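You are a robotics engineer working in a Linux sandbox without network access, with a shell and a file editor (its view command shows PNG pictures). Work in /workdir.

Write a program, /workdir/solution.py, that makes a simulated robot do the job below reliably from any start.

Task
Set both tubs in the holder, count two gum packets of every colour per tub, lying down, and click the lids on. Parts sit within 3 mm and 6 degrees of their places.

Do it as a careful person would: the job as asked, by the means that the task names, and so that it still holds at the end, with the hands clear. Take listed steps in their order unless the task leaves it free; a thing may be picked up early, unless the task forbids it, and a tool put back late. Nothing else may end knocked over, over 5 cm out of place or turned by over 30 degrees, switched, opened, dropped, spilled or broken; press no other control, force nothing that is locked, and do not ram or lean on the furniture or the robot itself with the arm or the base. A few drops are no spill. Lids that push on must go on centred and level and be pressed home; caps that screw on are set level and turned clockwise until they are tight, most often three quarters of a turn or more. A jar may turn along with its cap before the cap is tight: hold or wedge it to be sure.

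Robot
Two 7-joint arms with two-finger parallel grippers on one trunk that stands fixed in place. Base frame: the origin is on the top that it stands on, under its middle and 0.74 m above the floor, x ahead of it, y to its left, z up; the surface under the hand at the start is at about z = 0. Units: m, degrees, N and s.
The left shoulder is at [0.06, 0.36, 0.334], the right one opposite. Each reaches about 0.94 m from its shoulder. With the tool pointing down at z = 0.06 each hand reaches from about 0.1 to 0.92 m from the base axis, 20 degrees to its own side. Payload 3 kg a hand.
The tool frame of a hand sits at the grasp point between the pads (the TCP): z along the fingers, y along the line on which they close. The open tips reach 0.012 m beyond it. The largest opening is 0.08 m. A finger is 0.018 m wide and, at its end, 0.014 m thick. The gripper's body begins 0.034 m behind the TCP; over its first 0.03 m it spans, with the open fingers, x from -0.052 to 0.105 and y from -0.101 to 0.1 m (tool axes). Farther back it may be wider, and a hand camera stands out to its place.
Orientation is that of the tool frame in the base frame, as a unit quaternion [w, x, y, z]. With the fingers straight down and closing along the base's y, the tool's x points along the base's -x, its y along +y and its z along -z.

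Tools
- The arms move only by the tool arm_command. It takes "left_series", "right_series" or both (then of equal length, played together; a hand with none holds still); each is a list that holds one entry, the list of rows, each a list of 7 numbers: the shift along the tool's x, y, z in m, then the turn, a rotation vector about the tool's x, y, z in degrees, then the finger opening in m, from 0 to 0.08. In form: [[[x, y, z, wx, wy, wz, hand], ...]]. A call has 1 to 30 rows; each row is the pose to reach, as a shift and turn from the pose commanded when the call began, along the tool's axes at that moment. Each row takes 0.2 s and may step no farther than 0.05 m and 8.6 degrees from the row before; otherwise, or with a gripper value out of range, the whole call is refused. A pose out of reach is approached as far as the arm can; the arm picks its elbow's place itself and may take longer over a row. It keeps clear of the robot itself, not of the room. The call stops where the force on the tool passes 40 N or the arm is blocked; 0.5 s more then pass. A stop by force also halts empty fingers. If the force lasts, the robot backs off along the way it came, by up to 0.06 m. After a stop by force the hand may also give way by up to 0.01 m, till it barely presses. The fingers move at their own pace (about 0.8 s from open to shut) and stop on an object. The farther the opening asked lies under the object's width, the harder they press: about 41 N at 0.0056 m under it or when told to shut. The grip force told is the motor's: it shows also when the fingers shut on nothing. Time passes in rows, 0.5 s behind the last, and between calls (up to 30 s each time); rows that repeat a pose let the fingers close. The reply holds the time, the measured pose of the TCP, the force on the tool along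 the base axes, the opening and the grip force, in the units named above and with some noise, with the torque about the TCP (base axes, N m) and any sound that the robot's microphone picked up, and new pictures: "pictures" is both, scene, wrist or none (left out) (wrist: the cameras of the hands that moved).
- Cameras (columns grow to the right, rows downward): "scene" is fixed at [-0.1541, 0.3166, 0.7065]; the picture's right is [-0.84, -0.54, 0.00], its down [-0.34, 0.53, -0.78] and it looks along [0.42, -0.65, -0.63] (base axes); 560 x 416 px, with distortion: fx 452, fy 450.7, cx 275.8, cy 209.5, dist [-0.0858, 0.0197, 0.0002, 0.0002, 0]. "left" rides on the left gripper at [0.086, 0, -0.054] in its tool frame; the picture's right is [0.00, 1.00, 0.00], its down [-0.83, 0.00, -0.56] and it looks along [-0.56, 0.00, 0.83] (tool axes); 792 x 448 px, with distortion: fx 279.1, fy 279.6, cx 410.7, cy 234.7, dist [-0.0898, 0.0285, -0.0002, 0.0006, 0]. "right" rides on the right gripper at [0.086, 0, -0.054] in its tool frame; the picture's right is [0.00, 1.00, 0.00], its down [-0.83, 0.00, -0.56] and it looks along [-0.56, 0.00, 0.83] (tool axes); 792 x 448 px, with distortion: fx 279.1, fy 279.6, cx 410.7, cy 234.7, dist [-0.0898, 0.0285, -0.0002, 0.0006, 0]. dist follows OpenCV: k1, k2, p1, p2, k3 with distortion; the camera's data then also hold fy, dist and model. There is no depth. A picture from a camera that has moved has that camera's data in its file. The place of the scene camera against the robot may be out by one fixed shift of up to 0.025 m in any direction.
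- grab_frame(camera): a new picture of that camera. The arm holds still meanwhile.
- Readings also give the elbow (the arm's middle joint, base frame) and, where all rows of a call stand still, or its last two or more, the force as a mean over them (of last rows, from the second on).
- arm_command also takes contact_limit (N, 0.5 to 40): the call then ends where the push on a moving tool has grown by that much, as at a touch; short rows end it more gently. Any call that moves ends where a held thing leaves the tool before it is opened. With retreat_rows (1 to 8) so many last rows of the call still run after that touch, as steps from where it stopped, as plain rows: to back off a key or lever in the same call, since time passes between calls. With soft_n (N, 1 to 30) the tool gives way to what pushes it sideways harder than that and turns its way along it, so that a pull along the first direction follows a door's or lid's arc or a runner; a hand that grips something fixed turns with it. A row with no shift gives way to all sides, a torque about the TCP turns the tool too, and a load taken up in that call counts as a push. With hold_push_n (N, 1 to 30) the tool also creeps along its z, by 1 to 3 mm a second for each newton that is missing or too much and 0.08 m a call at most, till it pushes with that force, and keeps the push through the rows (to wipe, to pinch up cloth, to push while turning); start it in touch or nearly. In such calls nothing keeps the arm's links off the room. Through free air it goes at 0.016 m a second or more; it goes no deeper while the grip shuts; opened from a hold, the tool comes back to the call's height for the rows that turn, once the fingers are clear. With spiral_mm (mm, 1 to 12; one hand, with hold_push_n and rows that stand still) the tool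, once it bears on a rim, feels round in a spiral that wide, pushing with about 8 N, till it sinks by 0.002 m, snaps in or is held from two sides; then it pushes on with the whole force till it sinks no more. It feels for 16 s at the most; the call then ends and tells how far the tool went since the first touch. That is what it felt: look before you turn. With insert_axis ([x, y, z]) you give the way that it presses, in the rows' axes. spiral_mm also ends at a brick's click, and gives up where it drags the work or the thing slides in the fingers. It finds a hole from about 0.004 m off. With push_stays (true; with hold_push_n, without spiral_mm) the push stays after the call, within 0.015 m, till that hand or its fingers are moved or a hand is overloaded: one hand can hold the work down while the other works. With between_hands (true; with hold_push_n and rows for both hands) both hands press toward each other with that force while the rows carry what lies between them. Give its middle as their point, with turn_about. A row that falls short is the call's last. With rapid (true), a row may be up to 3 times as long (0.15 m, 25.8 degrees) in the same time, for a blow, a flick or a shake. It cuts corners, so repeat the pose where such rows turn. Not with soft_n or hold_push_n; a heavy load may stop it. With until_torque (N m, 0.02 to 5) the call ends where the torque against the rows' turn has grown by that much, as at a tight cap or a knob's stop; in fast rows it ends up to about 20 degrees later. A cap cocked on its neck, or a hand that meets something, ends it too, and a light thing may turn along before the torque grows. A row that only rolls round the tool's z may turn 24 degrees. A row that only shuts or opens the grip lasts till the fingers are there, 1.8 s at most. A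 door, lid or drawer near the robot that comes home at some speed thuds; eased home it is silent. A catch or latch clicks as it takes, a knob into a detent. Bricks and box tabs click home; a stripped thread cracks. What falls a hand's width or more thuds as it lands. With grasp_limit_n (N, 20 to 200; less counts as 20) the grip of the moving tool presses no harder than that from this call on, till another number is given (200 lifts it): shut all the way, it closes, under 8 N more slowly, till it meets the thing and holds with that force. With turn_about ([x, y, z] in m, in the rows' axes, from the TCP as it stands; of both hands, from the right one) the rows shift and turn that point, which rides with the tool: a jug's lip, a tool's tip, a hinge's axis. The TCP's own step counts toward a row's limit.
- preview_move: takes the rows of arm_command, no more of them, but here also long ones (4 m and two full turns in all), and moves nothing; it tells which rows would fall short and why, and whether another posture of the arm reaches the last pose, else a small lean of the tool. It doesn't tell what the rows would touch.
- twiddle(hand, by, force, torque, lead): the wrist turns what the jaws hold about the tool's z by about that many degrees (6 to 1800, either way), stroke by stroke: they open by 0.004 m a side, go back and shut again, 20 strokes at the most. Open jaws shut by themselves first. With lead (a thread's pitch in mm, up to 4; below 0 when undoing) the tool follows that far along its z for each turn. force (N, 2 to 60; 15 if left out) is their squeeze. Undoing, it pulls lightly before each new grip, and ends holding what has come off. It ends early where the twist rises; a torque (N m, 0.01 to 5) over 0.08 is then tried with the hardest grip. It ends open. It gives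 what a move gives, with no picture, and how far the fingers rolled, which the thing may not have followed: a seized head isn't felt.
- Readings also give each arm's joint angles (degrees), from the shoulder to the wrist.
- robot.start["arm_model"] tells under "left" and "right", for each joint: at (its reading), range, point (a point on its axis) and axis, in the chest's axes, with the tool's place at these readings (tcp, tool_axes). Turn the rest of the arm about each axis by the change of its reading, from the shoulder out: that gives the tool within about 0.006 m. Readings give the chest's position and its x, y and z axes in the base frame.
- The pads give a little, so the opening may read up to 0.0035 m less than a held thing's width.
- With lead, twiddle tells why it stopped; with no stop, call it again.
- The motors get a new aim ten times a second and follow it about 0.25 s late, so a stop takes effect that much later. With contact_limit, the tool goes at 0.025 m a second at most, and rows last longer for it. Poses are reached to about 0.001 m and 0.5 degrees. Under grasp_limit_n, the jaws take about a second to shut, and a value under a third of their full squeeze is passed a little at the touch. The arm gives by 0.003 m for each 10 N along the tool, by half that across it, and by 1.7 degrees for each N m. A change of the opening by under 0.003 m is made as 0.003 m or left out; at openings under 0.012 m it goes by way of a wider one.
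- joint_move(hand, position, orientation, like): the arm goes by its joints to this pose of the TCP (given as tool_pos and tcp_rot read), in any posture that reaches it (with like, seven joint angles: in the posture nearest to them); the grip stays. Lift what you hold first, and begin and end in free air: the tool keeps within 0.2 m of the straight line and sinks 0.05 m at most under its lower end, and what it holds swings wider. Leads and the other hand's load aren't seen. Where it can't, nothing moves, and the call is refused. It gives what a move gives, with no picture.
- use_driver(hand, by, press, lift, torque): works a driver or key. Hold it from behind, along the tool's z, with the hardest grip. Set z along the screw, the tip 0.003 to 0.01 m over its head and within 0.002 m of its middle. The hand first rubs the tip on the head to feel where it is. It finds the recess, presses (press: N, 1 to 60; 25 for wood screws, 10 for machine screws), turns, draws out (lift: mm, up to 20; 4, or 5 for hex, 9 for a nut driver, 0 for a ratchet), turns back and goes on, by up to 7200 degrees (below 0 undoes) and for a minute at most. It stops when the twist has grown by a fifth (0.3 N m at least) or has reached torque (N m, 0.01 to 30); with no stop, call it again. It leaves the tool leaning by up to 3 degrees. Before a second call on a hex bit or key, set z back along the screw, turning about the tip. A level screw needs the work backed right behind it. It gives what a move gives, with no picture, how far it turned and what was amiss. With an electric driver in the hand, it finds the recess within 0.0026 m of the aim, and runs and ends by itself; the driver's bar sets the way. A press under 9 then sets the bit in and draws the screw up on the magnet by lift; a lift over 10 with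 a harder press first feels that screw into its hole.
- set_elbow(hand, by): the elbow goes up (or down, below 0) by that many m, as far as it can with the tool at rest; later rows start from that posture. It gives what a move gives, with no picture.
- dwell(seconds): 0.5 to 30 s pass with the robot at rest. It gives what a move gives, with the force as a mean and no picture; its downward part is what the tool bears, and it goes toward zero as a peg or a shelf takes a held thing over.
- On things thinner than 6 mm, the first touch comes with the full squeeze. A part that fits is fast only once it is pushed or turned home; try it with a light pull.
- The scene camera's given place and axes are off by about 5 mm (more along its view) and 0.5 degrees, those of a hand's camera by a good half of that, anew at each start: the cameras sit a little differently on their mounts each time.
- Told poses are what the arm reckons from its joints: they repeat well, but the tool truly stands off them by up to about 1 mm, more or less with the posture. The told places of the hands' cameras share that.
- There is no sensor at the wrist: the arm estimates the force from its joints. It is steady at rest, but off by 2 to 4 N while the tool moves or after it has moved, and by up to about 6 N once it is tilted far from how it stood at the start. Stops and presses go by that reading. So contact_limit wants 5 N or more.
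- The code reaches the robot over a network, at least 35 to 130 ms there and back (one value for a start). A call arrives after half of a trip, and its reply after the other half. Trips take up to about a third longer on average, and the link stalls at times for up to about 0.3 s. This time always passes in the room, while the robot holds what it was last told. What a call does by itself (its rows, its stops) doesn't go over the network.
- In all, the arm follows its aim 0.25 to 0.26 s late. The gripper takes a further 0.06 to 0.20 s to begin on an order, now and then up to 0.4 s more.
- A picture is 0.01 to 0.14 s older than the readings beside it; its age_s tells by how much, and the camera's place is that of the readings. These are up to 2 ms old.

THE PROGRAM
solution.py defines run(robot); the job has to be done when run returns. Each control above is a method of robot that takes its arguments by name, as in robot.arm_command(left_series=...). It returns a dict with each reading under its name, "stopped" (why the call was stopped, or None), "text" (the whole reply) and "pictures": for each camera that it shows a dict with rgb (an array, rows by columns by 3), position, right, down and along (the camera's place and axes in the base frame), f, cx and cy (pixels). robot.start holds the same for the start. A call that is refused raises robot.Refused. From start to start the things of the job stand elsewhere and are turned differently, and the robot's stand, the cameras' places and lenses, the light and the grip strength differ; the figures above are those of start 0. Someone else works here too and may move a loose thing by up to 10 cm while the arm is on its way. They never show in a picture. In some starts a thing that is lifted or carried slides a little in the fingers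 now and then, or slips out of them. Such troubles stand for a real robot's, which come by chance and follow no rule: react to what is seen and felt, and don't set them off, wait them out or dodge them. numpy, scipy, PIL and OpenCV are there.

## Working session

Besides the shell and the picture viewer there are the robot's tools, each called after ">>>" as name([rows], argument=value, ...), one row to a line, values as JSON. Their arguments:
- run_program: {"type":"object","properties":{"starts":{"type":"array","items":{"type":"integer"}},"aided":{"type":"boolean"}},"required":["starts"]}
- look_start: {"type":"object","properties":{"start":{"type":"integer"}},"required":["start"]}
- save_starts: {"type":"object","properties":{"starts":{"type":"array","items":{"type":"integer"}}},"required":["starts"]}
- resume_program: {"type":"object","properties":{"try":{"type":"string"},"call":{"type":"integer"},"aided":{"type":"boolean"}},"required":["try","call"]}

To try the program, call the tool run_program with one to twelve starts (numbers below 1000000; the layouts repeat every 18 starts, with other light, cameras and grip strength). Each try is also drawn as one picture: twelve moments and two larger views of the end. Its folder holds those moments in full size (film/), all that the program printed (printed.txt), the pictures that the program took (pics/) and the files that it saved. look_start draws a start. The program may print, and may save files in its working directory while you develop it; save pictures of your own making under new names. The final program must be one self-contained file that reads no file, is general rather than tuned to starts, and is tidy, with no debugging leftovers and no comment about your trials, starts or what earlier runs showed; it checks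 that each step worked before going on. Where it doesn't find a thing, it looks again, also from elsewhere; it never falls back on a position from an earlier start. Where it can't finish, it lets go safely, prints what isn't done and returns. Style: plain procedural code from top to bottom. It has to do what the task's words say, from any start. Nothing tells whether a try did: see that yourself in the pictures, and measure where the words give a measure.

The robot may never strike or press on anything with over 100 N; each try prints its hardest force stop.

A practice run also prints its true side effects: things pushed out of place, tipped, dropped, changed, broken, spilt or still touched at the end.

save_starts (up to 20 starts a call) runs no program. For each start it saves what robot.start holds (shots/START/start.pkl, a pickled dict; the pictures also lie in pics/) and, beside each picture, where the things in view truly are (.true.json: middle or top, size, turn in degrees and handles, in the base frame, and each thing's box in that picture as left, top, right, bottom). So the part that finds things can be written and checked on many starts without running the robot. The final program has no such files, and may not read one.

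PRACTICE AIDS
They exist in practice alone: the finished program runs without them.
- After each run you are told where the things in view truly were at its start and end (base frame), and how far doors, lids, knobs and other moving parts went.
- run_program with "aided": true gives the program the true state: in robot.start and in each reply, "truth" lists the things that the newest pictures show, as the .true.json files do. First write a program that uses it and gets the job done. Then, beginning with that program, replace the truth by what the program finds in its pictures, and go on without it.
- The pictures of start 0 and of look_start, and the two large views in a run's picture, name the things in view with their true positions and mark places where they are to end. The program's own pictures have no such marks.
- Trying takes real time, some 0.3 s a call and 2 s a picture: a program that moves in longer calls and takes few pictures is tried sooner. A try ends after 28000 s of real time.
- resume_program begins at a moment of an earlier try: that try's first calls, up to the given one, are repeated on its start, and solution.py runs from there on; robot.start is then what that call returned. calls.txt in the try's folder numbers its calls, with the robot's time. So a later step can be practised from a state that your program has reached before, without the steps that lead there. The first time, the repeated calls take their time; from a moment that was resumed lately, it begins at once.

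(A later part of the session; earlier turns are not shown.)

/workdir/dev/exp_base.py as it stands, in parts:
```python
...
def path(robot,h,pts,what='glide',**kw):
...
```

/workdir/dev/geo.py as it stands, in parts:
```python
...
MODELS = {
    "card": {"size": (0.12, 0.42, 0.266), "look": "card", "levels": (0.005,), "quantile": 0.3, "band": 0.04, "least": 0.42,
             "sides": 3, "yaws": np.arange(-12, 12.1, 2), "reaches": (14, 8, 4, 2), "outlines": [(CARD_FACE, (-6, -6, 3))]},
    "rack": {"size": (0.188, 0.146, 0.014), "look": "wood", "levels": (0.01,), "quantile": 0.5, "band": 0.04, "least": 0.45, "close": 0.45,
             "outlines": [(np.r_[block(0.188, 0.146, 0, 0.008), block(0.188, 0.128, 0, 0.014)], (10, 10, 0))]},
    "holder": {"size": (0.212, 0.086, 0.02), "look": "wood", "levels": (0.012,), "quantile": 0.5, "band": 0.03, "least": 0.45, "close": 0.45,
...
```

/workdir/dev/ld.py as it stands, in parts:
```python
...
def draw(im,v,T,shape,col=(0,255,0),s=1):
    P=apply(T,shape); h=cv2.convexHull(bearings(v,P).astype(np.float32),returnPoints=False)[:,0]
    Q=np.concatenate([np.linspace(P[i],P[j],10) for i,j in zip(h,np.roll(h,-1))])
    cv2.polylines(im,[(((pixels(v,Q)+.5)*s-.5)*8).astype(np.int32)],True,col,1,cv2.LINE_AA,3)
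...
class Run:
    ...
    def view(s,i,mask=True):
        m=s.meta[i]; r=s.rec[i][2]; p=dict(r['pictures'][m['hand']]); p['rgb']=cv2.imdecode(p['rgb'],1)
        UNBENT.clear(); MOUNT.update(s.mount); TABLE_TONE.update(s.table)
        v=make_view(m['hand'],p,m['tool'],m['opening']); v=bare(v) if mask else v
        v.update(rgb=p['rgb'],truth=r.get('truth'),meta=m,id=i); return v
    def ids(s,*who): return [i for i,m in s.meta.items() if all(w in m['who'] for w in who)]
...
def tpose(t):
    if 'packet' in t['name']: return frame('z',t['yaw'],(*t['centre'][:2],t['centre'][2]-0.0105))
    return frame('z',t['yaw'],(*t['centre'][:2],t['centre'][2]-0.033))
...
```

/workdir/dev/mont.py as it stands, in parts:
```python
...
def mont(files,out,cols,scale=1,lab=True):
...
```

```bash
cd /workdir; cat dev/see.py dev/debug.py
```

```text
# ---------------------------------------------------------------- pictures

def make_view(hand, picture, tool, opening):
    """A picture as log colours (red/green, green/blue, lightness), with its camera."""
    eye = moved(*picture["position"])
    eye[:3, :3] = Rotation.from_matrix(np.array([picture[k] for k in ("right", "down", "along")]).T).as_matrix()
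    light = np.log(cv2.GaussianBlur(picture["rgb"].astype(np.float32), (0, 0), 0.8) + 4)
    tone = np.dstack([light[..., 0] - light[..., 1], light[..., 1] - light[..., 2], light.mean(2)])
    return {"hand": hand, "eye": eye, "tool": tool, "opening": opening, "tone": tone, "dist": picture["dist"],
            "focus": np.array([picture["f"], picture["fy"]]), "middle": np.array([picture["cx"], picture["cy"]])}


def eye_of(view):
    return view["eye"] @ MOUNT[view["hand"]]


def bearings(view, points):
    local = apply(inv(eye_of(view)), points)
    return (local[..., :2] / np.maximum(local[..., 2:], 1e-3)).clip(-9, 9)


def pixels(view, points):
    x, y = np.moveaxis(bearings(view, points), -1, 0)
    k1, k2, p1, p2, k3 = view["dist"]
    r = x * x + y * y
    gain = 1 + r * (k1 + r * (k2 + r * k3))
    bent = np.stack([x * gain + 2 * p1 * x * y + p2 * (r + 2 * x * x), y * gain + p1 * (r + 2 * y * y) + 2 * p2 * x * y], -1)
    return (bent * view["focus"] + view["middle"]).clip(-9999, 9999)


def tones(view, at):
    """Colours at these pixels, relative to the bare table; NaN where the picture shows nothing."""
    flat = at.reshape(-1, at.shape[-2], 2).astype(np.float32)
    if flat.size == 0:
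        return np.zeros(at.shape[:-1] + (3,))
    found = cv2.remap(view["tone"], flat[..., 0], flat[..., 1], cv2.INTER_LINEAR, borderValue=(np.nan,) * 3)
    return found.reshape(at.shape[:-1] + (3,)) - TABLE_TONE[view["hand"]]


def unbent(view):
    """For each pixel, where it would lie in a wide picture without distortion."""
    if view["hand"] not in UNBENT:
        height, width = view["tone"].shape[:2]
        matrix = np.c_[np.r_[np.diag(view["focus"]), [(0, 0)]], np.r_[view["middle"], 1]]
        at = grid(np.arange(width), np.arange(height))[..., :2].transpose(1, 0, 2).reshape(-1, 1, 2)
        flat = cv2.undistortPoints(at, matrix, np.array(view["dist"], float)).reshape(height, width, 2)
        UNBENT[view["hand"]] = (flat * 300 + (700, 450)).astype(np.float32)
    return UNBENT[view["hand"]]


def without(view, solids, grow=3):
    """The view with these convex solids (each given by its corners) blanked out."""
    hidden = np.zeros((900, 1400), np.uint8)
    for points in solids:
        edges = (points[:, None, None] + (points - points[:, None])[:, :, None] * np.linspace(0, 0.5, 8)[:, None]).reshape(-1, 3)
        local = apply(inv(eye_of(view)), edges)
        ahead = local[local[:, 2] > 0.02]
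        if len(ahead):
            cv2.fillConvexPoly(hidden, cv2.convexHull((ahead[:, :2] / ahead[:, 2:] * 300 + (700, 450)).round().astype(np.int32)), 1)
    hidden = cv2.dilate(cv2.remap(hidden, unbent(view), None, cv2.INTER_NEAREST), np.ones((2 * grow + 1,) * 2, np.uint8))
    return {**view, "tone": np.where(hidden[..., None] > 0, np.float32("nan"), view["tone"])}


def without_hand(view):
    half = view["opening"] / 2
    finger = np.array([(x, half + y, z) for x in (-0.0105, 0.0105) for y, z in FINGER_PROFILE])
    view = without(view, [apply(view["tool"], finger * (1, side, 1)) for side in (1, -1)], 2)
    view["tone"][int(pixels(view, apply(view["tool"], (0.02, 0, -0.034)))[1]) - 12:] = np.nan
    return view


def bare(view):
    """The view without the robot."""
    return without(without_hand(view), [corners(box) for box in MAST_BOXES + FOOT_BOXES])


# ---------------------------------------------------------------- outlines

def match_outline(view, pose, shape, cue, reach):
    """Looks for the edge of a convex shape in the picture, within reach pixels of where the pose puts it."""
    flat = bearings(view, apply(pose, shape))
    hull = cv2.convexHull(flat.astype(np.float32), returnPoints=False)[:, 0]
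    points, along = [], []
    for i, j in zip(hull, np.roll(hull, -1)):
        count = int(min(norm(flat[j] - flat[i]) * view["focus"][0] / 3, 60))
        points += [shape[i] + (shape[j] - shape[i]) * k / (count + 1) for k in range(1, count + 1)]
        along += [(shape[j] - shape[i]) * 1e-3] * count
    points, along = np.reshape(points, (-1, 3)), np.reshape(along, (-1, 3))
    at = pixels(view, apply(pose, points))
    ahead = pixels(view, apply(pose, points + along)) - at
    ahead /= norm(ahead, axis=1, keepdims=True) + 1e-12
    inward = np.c_[-ahead[:, 1], ahead[:, 0]]
    steps = np.arange(-reach - 2, reach + 2.1, 0.5)
    profile = sum(tones(view, (at + side * ahead)[:, None] + steps[:, None] * inward[:, None]) for side in (-1.5, 0, 1.5)) @ cue / 3
    rise = profile[:, 6:] - profile[:, :-6]
    seen = np.isfinite(rise).all(1)
    points, at, inward, rise = points[seen], at[seen], inward[seen], rise[seen]
    steps = steps[3:-3]
    peak = np.argmax((rise * (1 - 0.3 * (steps / reach) ** 2))[:, 1:-1], 1) + 1
    before, top, after = (rise[np.arange(len(peak)), peak + k] for k in (-1, 0, 1))
    offset = steps[peak] + 0.25 * ((after - before) / np.maximum(2 * top - before - after, 1e-6)).clip(-1, 1)
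    return {"view": view, "points": points, "inward": inward, "target": at + offset[:, None] * inward, "weight": top.clip(0, 1)}


def misses(match, pose):
    return ((pixels(match["view"], apply(pose, match["points"])) - match["target"]) * match["inward"]).sum(1)


def fit_outline(views, pose, outlines, freedom=ON_TABLE, reaches=(8, 4, 2)):
    """Moves the pose till its outlines lie on the pictures' edges; also gives the share of them that does."""
    free = np.flatnonzero(freedom)
    spread = np.array(freedom, float)[free]
    change = np.zeros(len(free))

    def posed(change):
        return pose @ nudge(np.eye(6)[:, free] @ change)

    for reach in reaches:
        matches = [match_outline(view, posed(change), shape, np.array(cue), reach) for view in views for shape, cue in outlines]
        matches = [match for match in matches if len(match["points"])]
        if sum(len(match["points"]) for match in matches) < 12:
            return pose, 0.0
        change = least_squares(lambda c: np.concatenate([misses(m, posed(c)) * m["weight"] for m in matches] + [c / spread]),
                               change, loss="cauchy", f_scale=max(reach / 4, 0.5), xtol=1e-3, ftol=1e-4).x
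    good = [m["weight"] * (abs(misses(m, posed(change))) < 1.2) for m in matches]
    return posed(change), float(np.concatenate(good).mean())


def pad_matches(views, reach):
    """The outer edges of the wide open finger pads."""
    matches = [match_outline(view, view["tool"], OPEN_PAD * (1, side, 1), np.array([0, 0, -2.5]), reach) for view in views for side in (1, -1)]
    return [{**match, "weight": match["weight"] * (abs(match["points"][:, 1]) > 0.042)} for match in matches]


def calibrate(hand, views):
    """Finds roughly how the camera sits on its mount from the finger pads, and the table's colour in it."""
    views = [view for view in views if view["hand"] == hand]
    change = np.zeros(6)
    TABLE_TONE[hand] = np.zeros(3)

    def errors(change):
        MOUNT[hand] = nudge(change)
        return np.concatenate([misses(m, m["view"]["tool"]) * m["weight"] for m in pads] + [change / (2.5, 2.5, 2.5, 0.03, 0.03, 0.1)])

    for reach in (16, 8, 4, 2):
        MOUNT[hand] = nudge(change)
        pads = pad_matches(views, reach)
        change = least_squares(errors, change, loss="soft_l1").x
    MOUNT[hand] = nudge(change)
    top = grid(np.arange(0.12, 0.45, 0.01), np.arange(-0.45, 0.6, 0.01))
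    TABLE_TONE[hand] = np.nanmedian([tones(view, pixels(view, top)) for view in views], axis=(0, 1, 2))


def calibrate_finely(hand, views, pose, others):
    """Fits the camera's mount together with the holder's pose, to views of it from several sides; gives that pose."""
    (shape, cue), = MODELS["holder"]["outlines"]
    change = np.r_[difference(np.eye(4), MOUNT[hand]), 0, 0, 0]

    def posed(change):
        MOUNT[hand] = nudge(change[:6])
        return pose @ frame("z", change[8], (*change[6:8] / 1000, 0))

    def errors(change):
        holder = posed(change)
        return np.concatenate([misses(m, holder) * m["weight"] for m in edges] + [misses(m, m["view"]["tool"]) * m["weight"] for m in pads]
                              + [change / (2.5, 2.5, 2.5, 0.2, 0.2, 0.2, 30, 30, 20)])

    for reach in (14, 8, 4, 2):
        edges = [match_outline(without(bare(view), others), posed(change), shape, np.array(cue), reach) for view in views]
        pads = pad_matches(views[:2], 3)
        change = least_squares(errors, change, loss="cauchy", f_scale=max(reach / 4, 0.7)).x
    return posed(change)


# ---------------------------------------------------------------- searching the table

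def grid(xs, ys, z=0.0):
    return np.stack(np.meshgrid(xs, ys, [z], indexing="ij"), -1)[:, :, 0]


def likeness(tone, look):
    """0 to 1: how much a colour, taken relative to the table, is that of a kind of thing."""
    red, yellow, light = np.moveaxis(tone, -1, 0)
    value = {
        "wood": lambda: 4 * abs(red) + 4 * yellow.clip(0) + 2 * (-yellow - 0.15).clip(0),
        "clear": lambda: np.minimum(np.minimum(-11 * (red + yellow), 4 + 15 * np.minimum(red, yellow)), 3 + 4 * light),
        "card": lambda: np.maximum(-7 * (red + yellow), 6 * abs(red) - 0.3),
        "red": lambda: np.minimum(2 * red - 0.5, 2 - 3 * abs(yellow)),
        "green": lambda: -2.5 * red - 0.4,
        "orange": lambda: 2.5 * yellow - 0.7,
        "purple": lambda: np.minimum(-2.5 * yellow - 0.4, 5 * red),
        "white": lambda: np.minimum(np.minimum(-7 * yellow, 1.5 - 5 * abs(red + 0.04)), 1.2 + 3 * light),
        "odd": lambda: np.maximum(np.maximum(5 * red + 2 * yellow.clip(0), -3 * red), -2 * light - 1.0),
    }[look]()
    return value.clip(0, 1)


def against_surround(layer, step, window):
    """Takes the slowly changing colour of the light out of a chart of the table."""
    skip = max(int(window / 9 / step), 1)
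    coarse = np.pad(layer[::skip, ::skip], ((4, 4), (4, 4), (0, 0)), constant_values=np.nan)
    around = np.lib.stride_tricks.sliding_window_view(coarse, (9, 9), (0, 1))
    usual = np.nan_to_num(quantile(np.moveaxis(around.reshape(*around.shape[:3], 81), -1, 0), 0.5))
    return layer - cv2.resize(usual.clip((-0.15, -0.2, -0.8), (0.15, 0.2, 0.8)), layer.shape[1::-1])


def quantile(layers, share):
    """That quantile of the layers that hold a value, place by place."""
    rank = (np.maximum(np.isfinite(layers).sum(0) - 1, 0) * share).astype(int)
    return np.take_along_axis(np.sort(layers, 0), rank[None], 0)[0]


def chart_of(views, model, area):
    """The table from above, showing how much each place looks like the model in the views."""
    step = min(min(model["size"][:2]) / 8, 0.003)
    xs, ys = np.arange(area[0], area[1], step), np.arange(area[2], area[3], step)
    layers = [tones(view, pixels(view, grid(xs, ys, z))) for view in views for z in model["levels"]]
    if "window" in model:
        layers = [against_surround(layer, step, model["window"]) for layer in layers]
    chart = quantile(likeness(np.array(layers), model["look"]), model["quantile"])
    return np.nan_to_num(chart).astype(np.float32), xs, ys, step


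def search(views, model, area):
    """Poses at which a rectangle of the model's size and look stands out from the table, the best first."""
    chart, xs, ys, step = chart_of(views, model, area)
    half, band = np.array(model["size"][:2]) / 2, model["band"]
    span = int((np.hypot(*half) + 0.012) / step) + 1
    offsets = grid(*[np.arange(-span, span + 1) * step] * 2)
    yaws, scores = model.get("yaws", np.arange(-90, 90, 7.5)), []
    for yaw in yaws:
        local = apply(frame("z", -yaw), offsets)[..., :2]
        sides = []
        for axis, sign in ((0, -1), (1, 1), (1, -1), (0, 1))[:model.get("sides", 4)]:
            out = sign * local[..., axis] - half[axis]
            beside = abs(local[..., 1 - axis]) < half[1 - axis]
            inner, outer = beside & (out < 0) & (out > -band), beside & (out > 0.002) & (out < 0.012)
            sides.append(cv2.filter2D(chart, -1, (inner / inner.sum() - outer / outer.sum()).astype(np.float32)))
        scores.append(0.6 * np.mean(sides, 0) + 0.4 * np.min(sides, 0))
    best, turn = np.max(scores, 0), np.argmax(scores, 0)
    found = []
    while len(found) < 6 and best.max() > 0.12:
        i, j = np.unravel_index(best.argmax(), best.shape)
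        found.append((frame("z", yaws[turn[i, j]], (xs[i], ys[j], 0)), float(best[i, j])))
        best[np.hypot(*np.meshgrid(xs - xs[i], ys - ys[j], indexing="ij")) < max(half[1], 0.015)] = 0
    return found


def nearest(views, pose, count=3):
    return sorted(views, key=lambda view: norm(view["eye"][:3, 3] - pose[:3, 3]))[:count]


def find(views, kind, area=WORK_AREA):
    """All things of a kind that the views show, the surest first."""
    model = MODELS[kind]
    found = []
    for guess, score in search(views, model, area):
        fits = [fit_outline(nearest(views, guess), guess @ frame("z", turn), model["outlines"], reaches=model.get("reaches", (8, 4, 2)))
                for turn in model.get("turns", (0,))]
        pose, support = max(fits, key=lambda fit: fit[1])
        found.append({"kind": kind, "pose": pose, "sure": (support + score) / 2})
    kept = []
    for thing in sorted(found, key=lambda thing: -thing["sure"]):
        if thing["sure"] > model["least"] and all(apart(thing["pose"], other["pose"]) > model["size"][1] * 0.8 for other in kept):
            kept.append(thing)
    return kept


def solid(thing):
    """The corners of the room that a thing takes up."""
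    if thing["kind"] == "card":
        return apply(thing["pose"], np.r_[CARD_FACE, CARD_FOOT])
    length, width, height = MODELS[thing["kind"]]["size"]
    return apply(thing["pose"], block(length, width, 0, 0.029 if thing["kind"] == "rack" else height))


def clutter(views):
    """Tall boxes round whatever else stands on the table."""
    chart, xs, ys, step = chart_of(views, MODELS["clutter"], (0.1,) + WORK_AREA[1:])
    covered = cv2.morphologyEx((chart > 0.5).astype(np.uint8), cv2.MORPH_OPEN, np.ones((5, 5), np.uint8))
    boxes = []
    for contour in cv2.findContours(covered, cv2.RETR_EXTERNAL, cv2.CHAIN_APPROX_SIMPLE)[0]:
        (x, y), size, yaw = cv2.minAreaRect(np.c_[xs[contour[:, 0, 1]], ys[contour[:, 0, 0]]].astype(np.float32))
        boxes.append((frame("z", yaw, (x, y, CLUTTER_HEIGHT / 2)), np.r_[np.array(size) / 2 + 0.008, CLUTTER_HEIGHT / 2]))
    return boxes


def colour_at(views, pose):
    """The colour of the packet that stands at this pose, or None."""
    points = apply(pose, [(x, 0, z) for x in np.linspace(-0.014, 0.014, 8) for z in (0.013, 0.018)])
    seen = np.concatenate([tones(view, pixels(view, points)) for view in views])
    seen = seen[np.isfinite(seen[:, 0])]
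    shares = {colour: likeness(seen, colour).sum() / max(len(seen), 6) for colour in ROW}
    best = max(shares, key=shares.get)
    return best if shares[best] > 0.3 else None


def clear_entry(view, pose, guess):
    """The place along a tub (mm), as near to the guess as may be, where a packet clears those that are in it."""
    along = np.arange(-12, 12.1, 0.5)
    seen = np.nan_to_num(tones(view, pixels(view, apply(pose, grid((guess + along) / 1000, np.arange(-0.012, 0.0121, 0.002), 0.015)))))
    taken = np.median(norm(seen - np.median(seen[abs(along) <= 1.5], 0), axis=2), 1) > 0.2
    low, high = max(along[taken & (along < -1.5)], default=-12), min(along[taken & (along > 1.5)], default=12)
    middle = (low + high) / 2
    return np.clip(guess + np.clip(0, min(low + 6, middle), max(high - 6, middle)), -8, 8)


# ================================================================ development only
import pickle, time, sys, os, traceback
_LOG = open("log.txt", "w"); _REC = open("rec.pkl", "wb"); _VIEWS = open("views.pkl", "wb")
_D = {"calls": 0, "pics": 0, "truth": None, "t0": time.time(), "setbacks": []}
np.set_printoptions(precision=4, suppress=True, linewidth=200)
def log(*a): print(*a, file=_LOG, flush=True)
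def _p(T):
    if T is None: return "None"
    return "(%.4f %.4f %.4f y%.1f)" % (*T[:3, 3], np.degrees(np.arctan2(T[1, 0], T[0, 0])) % 180)
def _true(kind, T):
    key = "packet" if kind in ROW else kind
    c = [t for t in _D["truth"] or [] if key in t["name"].split()[-1]]
    if not c or T is None: return ""
    mid = apply(T, (0, 0, MODELS[kind]["size"][2] / 2))
    t = min(c, key=lambda t: norm(mid - t["centre"]))
    return "err[%.1f %.1f %.1f mm %.1f deg tilt %s]" % (*((mid - t["centre"]) * 1000), (np.degrees(np.arctan2(T[1, 0], T[0, 0])) - t["yaw"] + 90) % 180 - 90, t.get("tilt"))
class _Proxy:
    def __init__(s, r): s.r = r; s.Refused = r.Refused; s.start = r.start; s.keep("start", {}, r.start)
    def keep(s, name, kw, r):
        r = dict(r); pics = r.get("pictures") or {}
        r["pictures"] = {k: {**p, "rgb": cv2.imencode(".png", p["rgb"])[1]} for k, p in pics.items()}
        pickle.dump((name, kw, r), _REC); _REC.flush()
        if pics and r.get("truth"): _D["truth"] = r["truth"]
    def __getattr__(s, name):
        def call(**kw):
            f = sys._getframe(1); who = []
            while f and len(who) < 2:
                if f.f_code.co_name not in ("glide", "go", "call", "wrapped", "look", "<genexpr>", "<listcomp>"): who.append(f.f_code.co_name)
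                f = f.f_back
            _D["calls"] += 1
            try: r = getattr(s.r, name)(**kw)
            except s.Refused as e:
                log(_D["calls"], name, "REFUSED", *((kw["hand"], np.round(kw["position"], 3), np.round(kw["like"]).tolist()) if name == "joint_move" else (e,))); pickle.dump((name, kw, str(e)), _REC); raise
            s.keep(name, kw, r)
            h = kw.get("hand") or ("left" if "left_series" in kw else "right")
            extra = {k[:40]: str(v)[:90] for k, v in r.items() if k not in ("text", "t", "pictures", "truth", "stopped", "chest position", "chest axes") and not k.startswith(("left_", "right_", "stopped", "left joints allow", "right joints allow"))}
            off = "" if name != "joint_move" else "like-off %.0f" % abs(np.array(kw["like"]) - r[h + "_joint angles"]).max()
            log(_D["calls"], "t%.0f" % r["t"], "<".join(who), name[:5], h[0], r[h + "_tool_pos"], "F", r[h + "_ft_force"], "op", r[h + "_opening"],
                np.round(r[h + "_joint angles"]).astype(int).tolist(), off, ("STOP " + r["stopped"][:110]) if r["stopped"] else "", extra or "")
            return r
        return call
def _wrap(name, after=None, before=None):
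    f = globals()[name]
    def wrapped(*a, **k):
        t = time.process_time(); b = before and before(*a, **k); r = f(*a, **k)
        if after: after(r, time.process_time() - t, b, *a, **k)
        return r
    globals()[name] = wrapped
def _snap(v, dt, b, hand, *a):
    _D["pics"] += 1; v["id"] = _D["calls"]
    load = ARMS[hand]["load"]; f = sys._getframe(2); who = []
    while f and len(who) < 5: who.append(f.f_code.co_name); f = f.f_back
    pickle.dump({"id": v["id"], "hand": hand, "tool": v["tool"], "opening": v["opening"], "who": who, "mount": dict(MOUNT), "table": dict(TABLE_TONE), "fixed": list(FIXED),
                 "things": [{"kind": t["kind"], "pose": t["pose"], "on": bool(t.get("on")), "packets": list(t.get("packets", []))} for t in THINGS],
                 "load": load and {"kind": load["thing"]["kind"], "hold": load["hold"]}}, _VIEWS); _VIEWS.flush()
    if "close_tub" in who[:3] and _D["truth"]: log("     lids", [(t["name"][-3:], t["centre"], t["yaw"], t.get("tilt")) for t in _D["truth"] if t["name"][-3:] in ("lid", "tub") and norm(np.array(t["centre"][:2]) - v["tool"][:2, 3]) < 0.05])
    if "add_packet" in who[:3] and not load and "come_down" not in who and _D["truth"]:
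        for tub in things_of("tub"):
            I = inv(tub["pose"]); P = [(apply(I, t["centre"]) * 1000, t) for t in _D["truth"] if "packet" in t["name"]]
            log("     in tub", sorted((round(p[0]), round(p[1]), round(p[2]), round((t["yaw"] - np.degrees(np.arctan2(I[0, 1], I[0, 0]))) % 180 - 90), t.get("tilt")) for p, t in P if abs(p[0]) < 40 and abs(p[1]) < 30 and p[2] < 70))
    if load and _D["truth"]: log("     hold", _true(load["thing"]["kind"], v["tool"] @ load["hold"]))
_wrap("snap", _snap)
_wrap("fit_outline", lambda r, *a, **k: _D.__setitem__("sup", _D.get("sup", []) + [round(r[1], 2)]))
def _refit(r, dt, b, thing, views, *a, **k):
    log("     refit", thing["kind"], r, _D["sup"], _p(thing["pose"]), "moved %.1f" % (1000 * apart(b, thing["pose"])), _true(thing["kind"], thing["pose"]), "%.1fs" % dt)
_wrap("refit", _refit, lambda thing, *a, **k: (_D.__setitem__("sup", []), thing["pose"])[1])
def _way(w): return w and (w["thing"]["kind"], _p(w["thing"]["pose"]), w["name"], round(w["cost"], 1), _p(w.get("to")))
_wrap("come_down", None, lambda w: log("== come_down", _way(w)))
_wrap("plan_easing", lambda r, dt, *a: log("== easing", _way(r), "%.0fs" % dt))
_wrap("plan_route", lambda r, dt, *a: (dt > 1.5 or r is None) and log("     route", r and len(r), "%.1fs" % dt, ARMS[a[1]]["joints"], a[2]))
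_wrap("tune", lambda r, dt, b, hand, holder: log("== tune", hand, b, "->", difference(np.eye(4), MOUNT[hand]), _p(ARMS[hand]["offset"] @ holder["pose"]), "%.1fs" % dt), lambda hand, holder: difference(np.eye(4), MOUNT[hand]))
_wrap("find_everything", lambda *a: [log("  ", t["kind"], _p(t["pose"]), round(t.get("sure", 0), 2)) for t in THINGS])
for _n in ("seat_tub", "add_packet", "close_tub", "find_again", "set_down", "tidy_rack"):
    _wrap(_n, None, lambda *a, n=_n: log("=====", n, *[x for x in a if isinstance(x, str)]))
_wrap("clear_entry", lambda r, dt, b, v, p, g: log("     entry %.1f -> %.1f" % (g, r)))
_wrap("measure_hold", lambda r, dt, b, hand: log("     lid hold", difference(ARMS[hand]["load"]["hold"], r), _D["sup"], _true("lid", ARMS[hand]["tool"] @ r)), lambda hand: _D.__setitem__("sup", []))
_print = print
def print(*a, **k):
    if k: return _print(*a, **k)
    _print("!!!!!", *a, file=_LOG, flush=True)
    if a[0] == "Setback:":
        _D["setbacks"].append("%d %s" % (_D["calls"], a[1]))
        if len(_D["setbacks"]) > MAX_SETBACKS: raise KeyboardInterrupt
    else: _print(*a)
MAX_SETBACKS = 14
_run = run
def run(robot):
    try: _run(_Proxy(robot))
    except BaseException:
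        log(traceback.format_exc()); _print(traceback.format_exc()[-300:])
    _print("calls", _D["calls"], "pics", _D["pics"], "real %.0fs cpu %.0fs" % (time.time() - _D["t0"], time.process_time()), "setbacks", len(_D["setbacks"]), _D["setbacks"][:4])
```

```bash
cd /workdir; cat dev/lg; ls runs | tail -30; cat dev/ld.py; cat dev/ed.py
```

```text
#!/bin/bash
# lg run from to : log lines between call numbers
awk -v a=$2 -v b=$3 '/^[0-9]+ /{n=$1} n>=a && n<=b' /workdir/runs/$1/log.txt | sed -E "s/np.float64//g; s/stopped in row ([0-9]+) \((left|right) hand\): /r\1 /; s/ arm_c / /; s/the force on the tool changed by as much as was asked.{0,40}/touch /" | cut -c1-${4:-210}
016_start136
016_start137
016_start138
016_start139
016_start140
016_start141
016_start142
016_start143
017_start10
017_start13
017_start2
017_start6
018_start144
018_start145
018_start146
018_start147
018_start148
018_start149
018_start150
018_start151
018_start152
018_start157
018_start159
018_start160
019_start1
019_start10
019_start11
019_start14
019_start3
019_start4
import sys,warnings,time,os; sys.path.insert(0,'/workdir/dev')
from u import load,proj,ray,ortho,survey,truth,shots,show,mont,pickle,glob,json
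for f in ('head','geo','kin1','see','plan','job'):
    if os.path.exists(f'/workdir/dev/{f}.py'): exec(compile(open(f'/workdir/dev/{f}.py').read(),f'/workdir/dev/{f}.py','exec'))
np.set_printoptions(precision=3,suppress=True,linewidth=170)
def sviews(i):
    out=[]
    for h,p,pos,q,j in pickle.load(open(glob.glob(f'/workdir/runs/00[45]_start{i}/log.pkl')[0],'rb')):
        T=moved(*pos); T[:3,:3]=Rotation.from_quat([*q[1:],q[0]]).as_matrix(); v=make_view(h,p,T,0.08); v['rgb']=p['rgb']; out.append(v)
    for h in HANDS: calibrate(h,out)
    return [without_hand(v) for v in out]
def xyy(T): return '(%.4f %.4f %5.1f)'%(T[0,3],T[1,3],np.degrees(np.arctan2(T[1,0],T[0,0]))%180)
def pic(v):
    im=v['rgb'][:,:,::-1].copy(); im[np.isnan(v['tone'][...,0])]//=2; return im
def draw(im,v,T,shape,col=(0,255,0),s=1):
    P=apply(T,shape); h=cv2.convexHull(bearings(v,P).astype(np.float32),returnPoints=False)[:,0]
    Q=np.concatenate([np.linspace(P[i],P[j],10) for i,j in zip(h,np.roll(h,-1))])
    cv2.polylines(im,[(((pixels(v,Q)+.5)*s-.5)*8).astype(np.int32)],True,col,1,cv2.LINE_AA,3)
def stream(f):
    with open(f,'rb') as h:
        while True:
            try: yield pickle.load(h)
            except EOFError: return
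class Run:
    def __init__(s,name):
        s.dir=glob.glob(f'/workdir/runs/{name}')[0]; s.rec=list(stream(s.dir+'/rec.pkl')); s.meta={m['id']:m for m in stream(s.dir+'/views.pkl')}
        last=s.meta[max(s.meta)]; s.mount,s.table=last['mount'],last['table']
    def view(s,i,mask=True):
        m=s.meta[i]; r=s.rec[i][2]; p=dict(r['pictures'][m['hand']]); p['rgb']=cv2.imdecode(p['rgb'],1)
        UNBENT.clear(); MOUNT.update(s.mount); TABLE_TONE.update(s.table)
        v=make_view(m['hand'],p,m['tool'],m['opening']); v=bare(v) if mask else v
        v.update(rgb=p['rgb'],truth=r.get('truth'),meta=m,id=i); return v
    def ids(s,*who): return [i for i,m in s.meta.items() if all(w in m['who'] for w in who)]
    def show(s,ids,out='v/a.png',cols=3,scale=0.7,crop=None,things=False):
        ims=[]
        for i in ids:
            v=s.view(i); im=v['rgb'][:,:,::-1].copy()
            if crop: x0,y0,x1,y1=crop
            else: x0,y0,x1,y1=0,0,792,448
            im=cv2.resize(im,None,fx=scale,fy=scale,interpolation=cv2.INTER_CUBIC if scale>1 else cv2.INTER_AREA)
            if things:
                L=v['meta']['load']
                for t in v['meta']['things']+([{'kind':L['kind'],'pose':v['tool']@L['hold']}] if L else []):
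                    if t['pose'] is not None and apart(t['pose'],v['tool'])<0.25: draw(im,v,t['pose'],MODELS[t['kind']]['outlines'][0][0],s=scale)
            im=im[int(y0*scale):int(y1*scale),int(x0*scale):int(x1*scale)].copy()
            cv2.putText(im,str(i),(5,15),0,0.5,(0,255,255),1); ims.append(im)
        mont(ims,out,cols)
def tpose(t):
    if 'packet' in t['name']: return frame('z',t['yaw'],(*t['centre'][:2],t['centre'][2]-0.0105))
    return frame('z',t['yaw'],(*t['centre'][:2],t['centre'][2]-0.033))
def zoom(v,centre,half,s,shapes=(),label=''):
    c=pixels(v,centre).astype(int); im=cv2.resize(v['rgb'][:,:,::-1],None,fx=s,fy=s,interpolation=cv2.INTER_CUBIC)
    for T,shape,col in shapes: draw(im,v,T,shape,col,s)
    im=cv2.copyMakeBorder(im,*[half*s]*4,cv2.BORDER_CONSTANT); c=c.clip(0,(791,447))
    im=im[c[1]*s:(c[1]+2*half)*s,c[0]*s:(c[0]+2*half)*s].copy(); cv2.putText(im,f"{v['id']} {label}",(5,15),0,0.5,(0,255,255),1); return im
def sub(f,a,b):
    s=open(f).read(); assert s.count(a)==1,(f,a,s.count(a)); open(f,'w').write(s.replace(a,b))
def cut(f,a,b,new):
    s=open(f).read(); i=s.index(a); j=s.index(b,i) if b else len(s); open(f,'w').write(s[:i]+new+s[j:])
P='dev/plan.py'; J='dev/job.py'; G='dev/geo.py'; S='dev/see.py'; D='dev/debug.py'
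```

```bash
cd /workdir; dev/lg 018_start149 50 62 190; echo ...; dev/lg 018_start149 78 92 190; echo; echo 151; dev/lg 018_start151 94 112 190
```

```text
50 t105 snap<views_from l [0.2495, -0.0305, 0.1995] F [1.6, 0.8, 1.8] op 0.0801 [53, -7, 11, 149, 2, 38, 63]   
== tune left [-2.2711 -1.3171 -2.7818 -0.0023 -0.0054 -0.2248] -> [-2.0627 -0.6459 -2.7815 -0.3165 -0.0075 -0.1477] (0.2707 -0.0295 0.0000 y90.0) 0.8s
51 t110 hop<travel joint l [0.2541, -0.2894, 0.2] F [1.5, 0.7, 0.3] op 0.0801 [61, 31, 15, 95, -10, 55, -101] like-off 2  
52 t111 snap<views_from l [0.2541, -0.2895, 0.2002] F [1.6, 0.7, 0.5] op 0.0801 [61, 31, 15, 95, -10, 55, -101]   
     refit rack True [0.66] (0.2368 -0.2892 0.0000 y80.0) moved 2.7  0.0s
53 t114 hop<travel joint l [0.3887, 0.2262, 0.1996] F [2.6, 1.4, -0.8] op 0.0801 [19, -21, 3, 163, 2, 38, -160] like-off 0  
54 t115 snap<views_from l [0.3888, 0.2261, 0.1999] F [1.4, 1.2, -1.1] op 0.0801 [19, -21, 3, 163, 2, 38, -159]   
     refit rack True [0.8] (0.2926 0.2253 0.0000 y91.0) moved 3.9  0.0s
   card (0.5171 0.0382 0.0000 y177.5) 0.73
   rack (0.2368 -0.2892 0.0000 y80.0) 0.8
   rack (0.2926 0.2253 0.0000 y91.0) 0.67
   holder (0.2693 -0.0305 0.0000 y90.2) 0.67
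   lid (0.3978 -0.4107 0.0000 y27.3) 0.86
   lid (0.1403 0.0541 0.0000 y93.9) 0.69
   tub (0.4722 -0.2711 0.0000 y96.1) 0.72
   tub (0.3631 0.0212 0.0000 y173.0) 0.53
   green (0.2632 -0.3640 0.0085 y170.0) 0
   green (0.1864 -0.3504 0.0085 y170.0) 0
   purple (0.2712 -0.3187 0.0085 y170.0) 0
   purple (0.1944 -0.3051 0.0085 y170.0) 0
   orange (0.2792 -0.2733 0.0085 y170.0) 0
   green (0.2023 -0.2598 0.0085 y170.0) 0
   orange (0.2871 -0.2280 0.0085 y170.0) 0
   green (0.2103 -0.2145 0.0085 y170.0) 0
   white (0.2524 0.2935 0.0085 y1.0) 0
   white (0.3304 0.2949 0.0085 y1.0) 0
   white (0.2532 0.2476 0.0085 y1.0) 0
   orange (0.3312 0.2489 0.0085 y1.0) 0
   white (0.2541 0.2016 0.0085 y1.0) 0
   purple (0.3320 0.2030 0.0085 y1.0) 0
   orange (0.2549 0.1556 0.0085 y1.0) 0
   purple (0.3329 0.1570 0.0085 y1.0) 0
===== seat_tub
== come_down ('tub', '(0.3631 0.0212 0.0000 y173.0)', ('left', (0.08, 180, 0, 0, 0, 0.0), 0), (0.3), 'None')
55 t117 hop<travel joint l [0.3624, 0.0206, 0.1405] F [-0.9, 0.4, 0.9] op 0.0801 [38, 5, 10, 146, -2, 29, -137] like-off 3  
56 t118 snap<come_down l [0.3632, 0.021, 0.14] F [0.9, -0.2, 0.7] op 0.0801 [38, 5, 10, 146, -2, 29, -137]   
     refit tub True [0.66] (0.3592 0.0229 0.0000 y172.9) moved 4.3 err[-2.8 0.9 0.0 mm -0.1 deg tilt 0] 0.0s
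57 t119 come_down<take l [0.3588, 0.0232, 0.0862] F [-0.1, 0.5, -0.5] op 0.0801 [42, 13, 5, 147, -2, 21, -137]   
58 t120 snap<come_down l [0.3589, 0.0232, 0.0861] F [0.3, 1.0, -0.6] op 0.0801 [42, 13, 5, 147, -3, 21, -137]   
     refit tub False [0.1] (0.3592 0.0229 0.0000 y172.9) moved 0.0 err[-51.8 -47.1 0.0 mm -0.1 deg tilt 0] 0.0s
!!!!! Setback: a tub is not where it was
59 t121 rise<keep_trying l [0.3582, 0.0234, 0.1501] F [1.3, 0.9, 0.5] op 0.0801 [41, 2, 7, 147, 0, 31, -139]   
===== seat_tub
===== find_again
60 t123 hop<travel joint l [0.3793, 0.023, 0.1999] F [-0.6, 0.6, 0.7] op 0.0801 [15, -3, 31, 143, 2, 39, -135] like-off 0  
61 t124 snap<views_from l [0.3793, 0.023, 0.1999] F [0.0, 0.8, 0.8] op 0.0801 [15, -3, 31, 143, 2, 39, -135]   
62 t129 hop<travel joint l [0.3392, 0.0226, 0.1999] F [0.1, 0.1, -0.6] op 0.0801 [31, -7, 20, 148, 3, 38, 48] like-off 2  
...
78 t154 seat_tub<keep_trying l [0.2711, 0.023, 0.0849] F [-0.7, -0.5, 0.2] op 0.0576 [46, 8, 11, 156, -5, 17, -28]   
79 t157 lower<seat_tub l [0.2719, 0.0218, 0.071] F [0.0, -2.8, 2.1] op 0.0576 [46, 10, 10, 156, -7, 14, -27]  STOP r8 touch 
80 t158 lower<seat_tub l [0.2707, 0.0219, 0.0702] F [-0.1, 0.7, 4.1] op 0.0576 [46, 11, 10, 155, -8, 15, -26]  STOP r4 touch 
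81 t170 feel_round<seat_tub l [0.269, 0.0193, 0.0648] F [3.6, -0.6, 1.9] op 0.0576 [49, 12, 8, 154, -13, 16, -20]  STOP r3 it sank and bears again, or is held from two sides; the commanded p
82 t171 seat_tub<keep_trying l [0.2683, 0.0194, 0.0765] F [-1.1, 0.8, -1.0] op 0.0576 [48, 10, 9, 155, -11, 18, -21]   
83 t172 seat_tub<keep_trying l [0.2707, 0.0259, 0.0852] F [0.9, -0.4, -1.2] op 0.0576 [45, 7, 11, 157, -6, 16, -28]   
84 t174 lower<seat_tub l [0.2707, 0.0262, 0.0666] F [-0.8, 1.2, 0.9] op 0.0576 [46, 11, 10, 156, -8, 13, -26]  STOP r8 touch 
85 t176 lower<seat_tub l [0.2707, 0.0262, 0.0665] F [1.3, 0.9, 2.5] op 0.0576 [46, 11, 10, 156, -8, 13, -26]  STOP r2 touch 
86 t193 feel_round<seat_tub l [0.2682, 0.0235, 0.0653] F [14.6, -7.3, 6.3] op 0.0576 [46, 11, 10, 156, -10, 12, -25]   {'the left tool went since the first touch': '[-0.0026, -0.0026, -0.000
87 t194 seat_tub<keep_trying l [0.267, 0.0262, 0.0739] F [10.2, -1.4, -3.2] op 0.0579 [45, 9, 11, 157, -9, 13, -26]   
88 t195 seat_tub<keep_trying l [0.2661, 0.0212, 0.0799] F [2.4, 0.4, -0.6] op 0.0579 [44, 8, 14, 156, -5, 17, -29]   
!!!!! Setback: the left hand was held up
89 t196 rise<keep_trying l [0.2663, 0.0213, 0.1506] F [0.7, 0.0, -0.5] op 0.0579 [43, -5, 16, 156, 4, 30, -35]   
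===== seat_tub
===== set_down left
90 t200 hop<travel joint l [0.4501, 0.3499, 0.1401] F [0.0, -2.3, -0.1] op 0.0579 [4, -4, -2, 158, 0, 26, 92] like-off 2  
91 t201 set_down<unload l [0.4525, 0.3502, 0.0819] F [2.2, -0.3, -0.4] op 0.0579 [4, 7, -2, 157, 0, 15, 91]   
92 t204 lower<set_down l [0.4524, 0.3504, 0.0572] F [1.6, 0.1, 2.4] op 0.0579 [3, 12, -2, 156, 1, 11, 91]  STOP r11 touch 

151
94 t214 snap<seat_tub l [0.3198, -0.3789, 0.1496] F [3.8, 1.5, 1.7] op 0.0578 [60, 46, 12, 84, -2, 32, -20]   
     hold err[-0.2 -4.9 -0.4 mm 0.4 deg tilt 0]
95 t215 seat_tub<keep_trying l [0.3209, -0.3774, 0.0849] F [2.4, 2.4, -2.2] op 0.0578 [60, 53, 12, 82, -3, 27, -21]   
96 t217 lower<seat_tub l [0.3214, -0.3775, 0.0718] F [2.2, 2.4, 0.2] op 0.0578 [61, 55, 12, 82, -3, 26, -21]  STOP r7 touch 
97 t219 lower<seat_tub l [0.321, -0.3788, 0.0704] F [2.6, 2.6, 0.4] op 0.0578 [61, 55, 12, 81, -4, 26, -21]  STOP r4 touch 
98 t236 feel_round<seat_tub l [0.3204, -0.3768, 0.0648] F [0.9, -0.9, 4.8] op 0.0578 [62, 56, 10, 78, -5, 31, -18]   {'the left tool went since the first touch': '[-0.0005, 0.0011, -0.0054]'
99 t236 seat_tub<keep_trying l [0.3202, -0.3746, 0.0719] F [-0.8, 4.3, 0.3] op 0.0578 [62, 55, 10, 79, -5, 32, -18]   
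100 t238 seat_tub<keep_trying l [0.3228, -0.3719, 0.0808] F [1.7, 2.4, -1.2] op 0.0578 [60, 53, 12, 83, -4, 26, -20]   
101 t239 lower<seat_tub l [0.322, -0.3724, 0.0747] F [1.0, 3.9, 0.7] op 0.0578 [60, 54, 12, 83, -4, 26, -20]  STOP r5 touch 
102 t240 lower<seat_tub l [0.3218, -0.3723, 0.0745] F [0.8, 2.3, 1.4] op 0.0578 [60, 54, 12, 83, -4, 26, -20]  STOP r4 touch 
103 t241 seat_tub<keep_trying l [0.3218, -0.3721, 0.0853] F [0.8, 1.6, -1.0] op 0.0578 [60, 52, 12, 83, -4, 27, -20]   
104 t242 seat_tub<keep_trying l [0.3217, -0.3811, 0.0841] F [1.8, 1.0, -1.1] op 0.0578 [60, 54, 12, 81, -4, 28, -20]   
105 t245 lower<seat_tub l [0.3212, -0.3825, 0.0662] F [1.6, 3.4, -0.8] op 0.0578 [60, 56, 12, 80, -4, 26, -20]  STOP r9 touch 
106 t246 lower<seat_tub l [0.3211, -0.3823, 0.066] F [2.1, 3.9, -0.5] op 0.0578 [60, 56, 12, 80, -5, 26, -20]  STOP r3 touch 
107 t263 feel_round<seat_tub l [0.319, -0.38, 0.0641] F [1.8, 3.6, 10.2] op 0.0578 [60, 56, 12, 80, -6, 26, -19]   {'the left tool went since the first touch': '[-0.0017, 0.0025, -0.0013]'}
108 t264 seat_tub<keep_trying l [0.3185, -0.3795, 0.0705] F [0.8, 3.2, -1.4] op 0.0578 [61, 55, 12, 81, -6, 26, -18]   
!!!!! Setback: the tub does not go into its pocket
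109 t266 rise<keep_trying l [0.318, -0.3802, 0.1448] F [1.1, 3.4, 0.2] op 0.0578 [60, 47, 13, 83, -6, 32, -18]   
===== seat_tub
===== set_down left
110 t267 hop<travel joint l [0.4498, -0.3501, 0.1402] F [0.3, 2.2, -1.2] op 0.0578 [49, 54, 16, 72, -3, 39, -31] like-off 0  
111 t268 set_down<unload l [0.4518, -0.3492, 0.0826] F [1.2, 2.4, 0.5] op 0.0578 [49, 60, 16, 70, -4, 35, -32]   
112 t271 lower<set_down l [0.451, -0.3487, 0.0563] F [1.6, 1.3, 2.7] op 0.0578 [49, 63, 15, 68, -4, 33, -32]  STOP r11 touch 
```

```bash
cd /workdir; dev/lg 018_start149 72 78 170; for r in runs/016_* runs/018_*; do echo -n "$(basename $r) "; grep -A1 "snap<seat_tub" $r/log.txt | grep hold | sed 's/ *hold err//' | tr '\n' ' '; grep -c "lower<seat_tub" $r/log.txt; done
```

```text
72 t145 take<fetch l [0.4134, 0.0711, 0.0521] F [1.7, -1.2, 1.3] op 0.0801 [28, 20, 9, 144, -10, 17, 41]   
73 t147 shut<take l [0.4134, 0.0711, 0.0519] F [1.6, -1.1, 1.5] op 0.0576 [28, 20, 9, 144, -10, 17, 41]   
74 t148 take<fetch l [0.4129, 0.071, 0.0641] F [0.6, 1.3, -0.2] op 0.0576 [27, 18, 10, 145, -9, 18, 40]   
75 t150 rise<take l [0.4124, 0.0712, 0.1401] F [-0.5, 0.5, 0.8] op 0.0576 [25, 5, 14, 146, -3, 30, 35]   
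76 t152 hop<travel joint l [0.2688, 0.0216, 0.1499] F [0.0, 0.0, 0.4] op 0.0576 [46, -5, 12, 157, 2, 28, -33] like-off 1  
77 t153 snap<seat_tub l [0.2689, 0.0216, 0.15] F [0.0, 0.1, 0.5] op 0.0576 [46, -5, 12, 157, 2, 28, -33]   
     hold err[-0.1 -2.5 0.0 mm 0.3 deg tilt 0]
78 t154 seat_tub<keep_trying l [0.2711, 0.023, 0.0849] F [-0.7, -0.5, 0.2] op 0.0576 [46, 8, 11, 156, -5, 17, -28]   
016_start132 [0.4 -1.5 1.0 mm 0.6 deg tilt 1] [0.5 0.2 -0.1 mm -0.3 deg tilt 0] 2
016_start133 [-0.2 0.8 0.1 mm 0.2 deg tilt 0] [-0.4 -3.5 -0.4 mm 0.4 deg tilt 0] [-0.8 -3.8 0.1 mm 0.3 deg tilt 0] [-0.2 0.2 -0.1 mm 0.2 deg tilt 0] 6
016_start134 [0.1 0.1 0.2 mm -0.1 deg tilt 0] [-0.1 0.3 0.5 mm 0.9 deg tilt 0] 2
016_start135 [-0.3 -1.8 -0.8 mm 0.4 deg tilt 1] [-0.8 -1.2 0.1 mm -0.6 deg tilt 1] 3
016_start136 [-0.4 -1.0 0.4 mm -0.1 deg tilt 0] [-0.4 -0.1 0.7 mm 0.2 deg tilt 0] 3
016_start137 [-0.5 0.6 -0.2 mm -0.2 deg tilt 0] [-0.1 1.7 -0.2 mm 0.3 deg tilt 0] 3
016_start138 [0.0 -2.1 0.0 mm -0.2 deg tilt 0] [0.8 -1.9 -0.2 mm -0.4 deg tilt 0] 2
016_start139 [-0.8 0.0 0.0 mm -0.2 deg tilt 0] [0.1 0.9 -0.7 mm -0.0 deg tilt 0] 3
016_start140 [-0.0 -1.7 0.6 mm -0.2 deg tilt 0] [-0.5 -1.1 -0.7 mm 0.2 deg tilt 0] 3
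016_start141 [-0.1 -0.2 -0.2 mm 0.3 deg tilt 1] [-1.0 -0.1 -0.5 mm 0.2 deg tilt 0] 2
016_start142 0
016_start143 [-1.1 0.2 -0.9 mm -0.1 deg tilt 0] [-1.2 0.5 -0.1 mm 0.2 deg tilt 0] 2
018_start144 [-0.3 1.0 0.6 mm 0.3 deg tilt 0] [-0.2 3.9 0.8 mm -0.7 deg tilt 0] 4
018_start145 [-0.1 0.6 0.0 mm -0.6 deg tilt 0] [0.3 1.6 -0.1 mm 0.3 deg tilt 0] 4
018_start146 [-0.2 -2.8 0.1 mm 0.5 deg tilt 0] [0.1 -1.7 -0.3 mm 0.0 deg tilt 0] 4
018_start147 [0.8 -3.5 -0.2 mm 5.0 deg tilt 0] [0.4 -0.7 0.4 mm 0.3 deg tilt 0] 4
018_start148 [-0.8 -0.3 -0.5 mm -0.2 deg tilt 1] [-0.3 0.6 -0.2 mm 0.1 deg tilt 0] 4
018_start149 [-0.1 -2.5 0.0 mm 0.3 deg tilt 0] [-0.1 -1.4 -0.3 mm 0.5 deg tilt 0] [-0.3 -0.3 0.3 mm 0.1 deg tilt 0] 7
018_start150 [0.5 -0.2 0.1 mm 0.2 deg tilt 0] [0.5 1.7 0.5 mm -1.4 deg tilt 0] 4
018_start151 [-0.2 1.4 0.1 mm 0.5 deg tilt 0] [-0.2 -4.9 -0.4 mm 0.4 deg tilt 0] [-0.0 -1.7 -0.7 mm 0.4 deg tilt 0] 11
018_start152 [-0.0 -0.9 -0.1 mm -0.1 deg tilt 0] [-0.1 0.6 -0.6 mm -0.3 deg tilt 0] 3
018_start157 [0.2 -0.5 0.0 mm -0.2 deg tilt 0] [0.8 -0.4 -0.2 mm 0.0 deg tilt 1] 3
018_start159 [-0.4 0.3 0.7 mm -0.2 deg tilt 0] [-1.1 1.0 -0.5 mm 0.0 deg tilt 0] 2
018_start160 [0.0 1.2 0.3 mm 0.0 deg tilt 1] [-0.8 0.6 -0.3 mm 0.0 deg tilt 1] 3
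```

```bash
cd /workdir; cat > dev/t22.py <<'E'
from ld import *
ims=[]
for n,k in (('018_start151',1),('018_start149',0),('018_start144',1),('018_start147',0)):
    R=Run(n); i=R.ids('seat_tub'); i=[j for j in i if R.meta[j]['load']][k]
    v=R.view(i); L=v['meta']['load']; T=v['tool']@L['hold']
    t=min([t for t in v['truth'] if t['name'].endswith('tub')],key=lambda t:norm(np.array(t['centre'])-v['tool'][:3,3]))
    im=v['rgb'][:,:,::-1].copy(); im=cv2.resize(im,None,fx=1.2,fy=1.2)
    draw(im,v,tpose(t),MODELS['tub']['outlines'][0][0],s=1.2)
    ims.append(im[:,150:820])
mont(ims,'v/a.png',2)
E
cd dev; python3 -c "
import os; os.chdir('/workdir'); import sys; sys.path.insert(0,'dev'); exec(open('dev/t22.py').read())"
```

```text
(no output)
```

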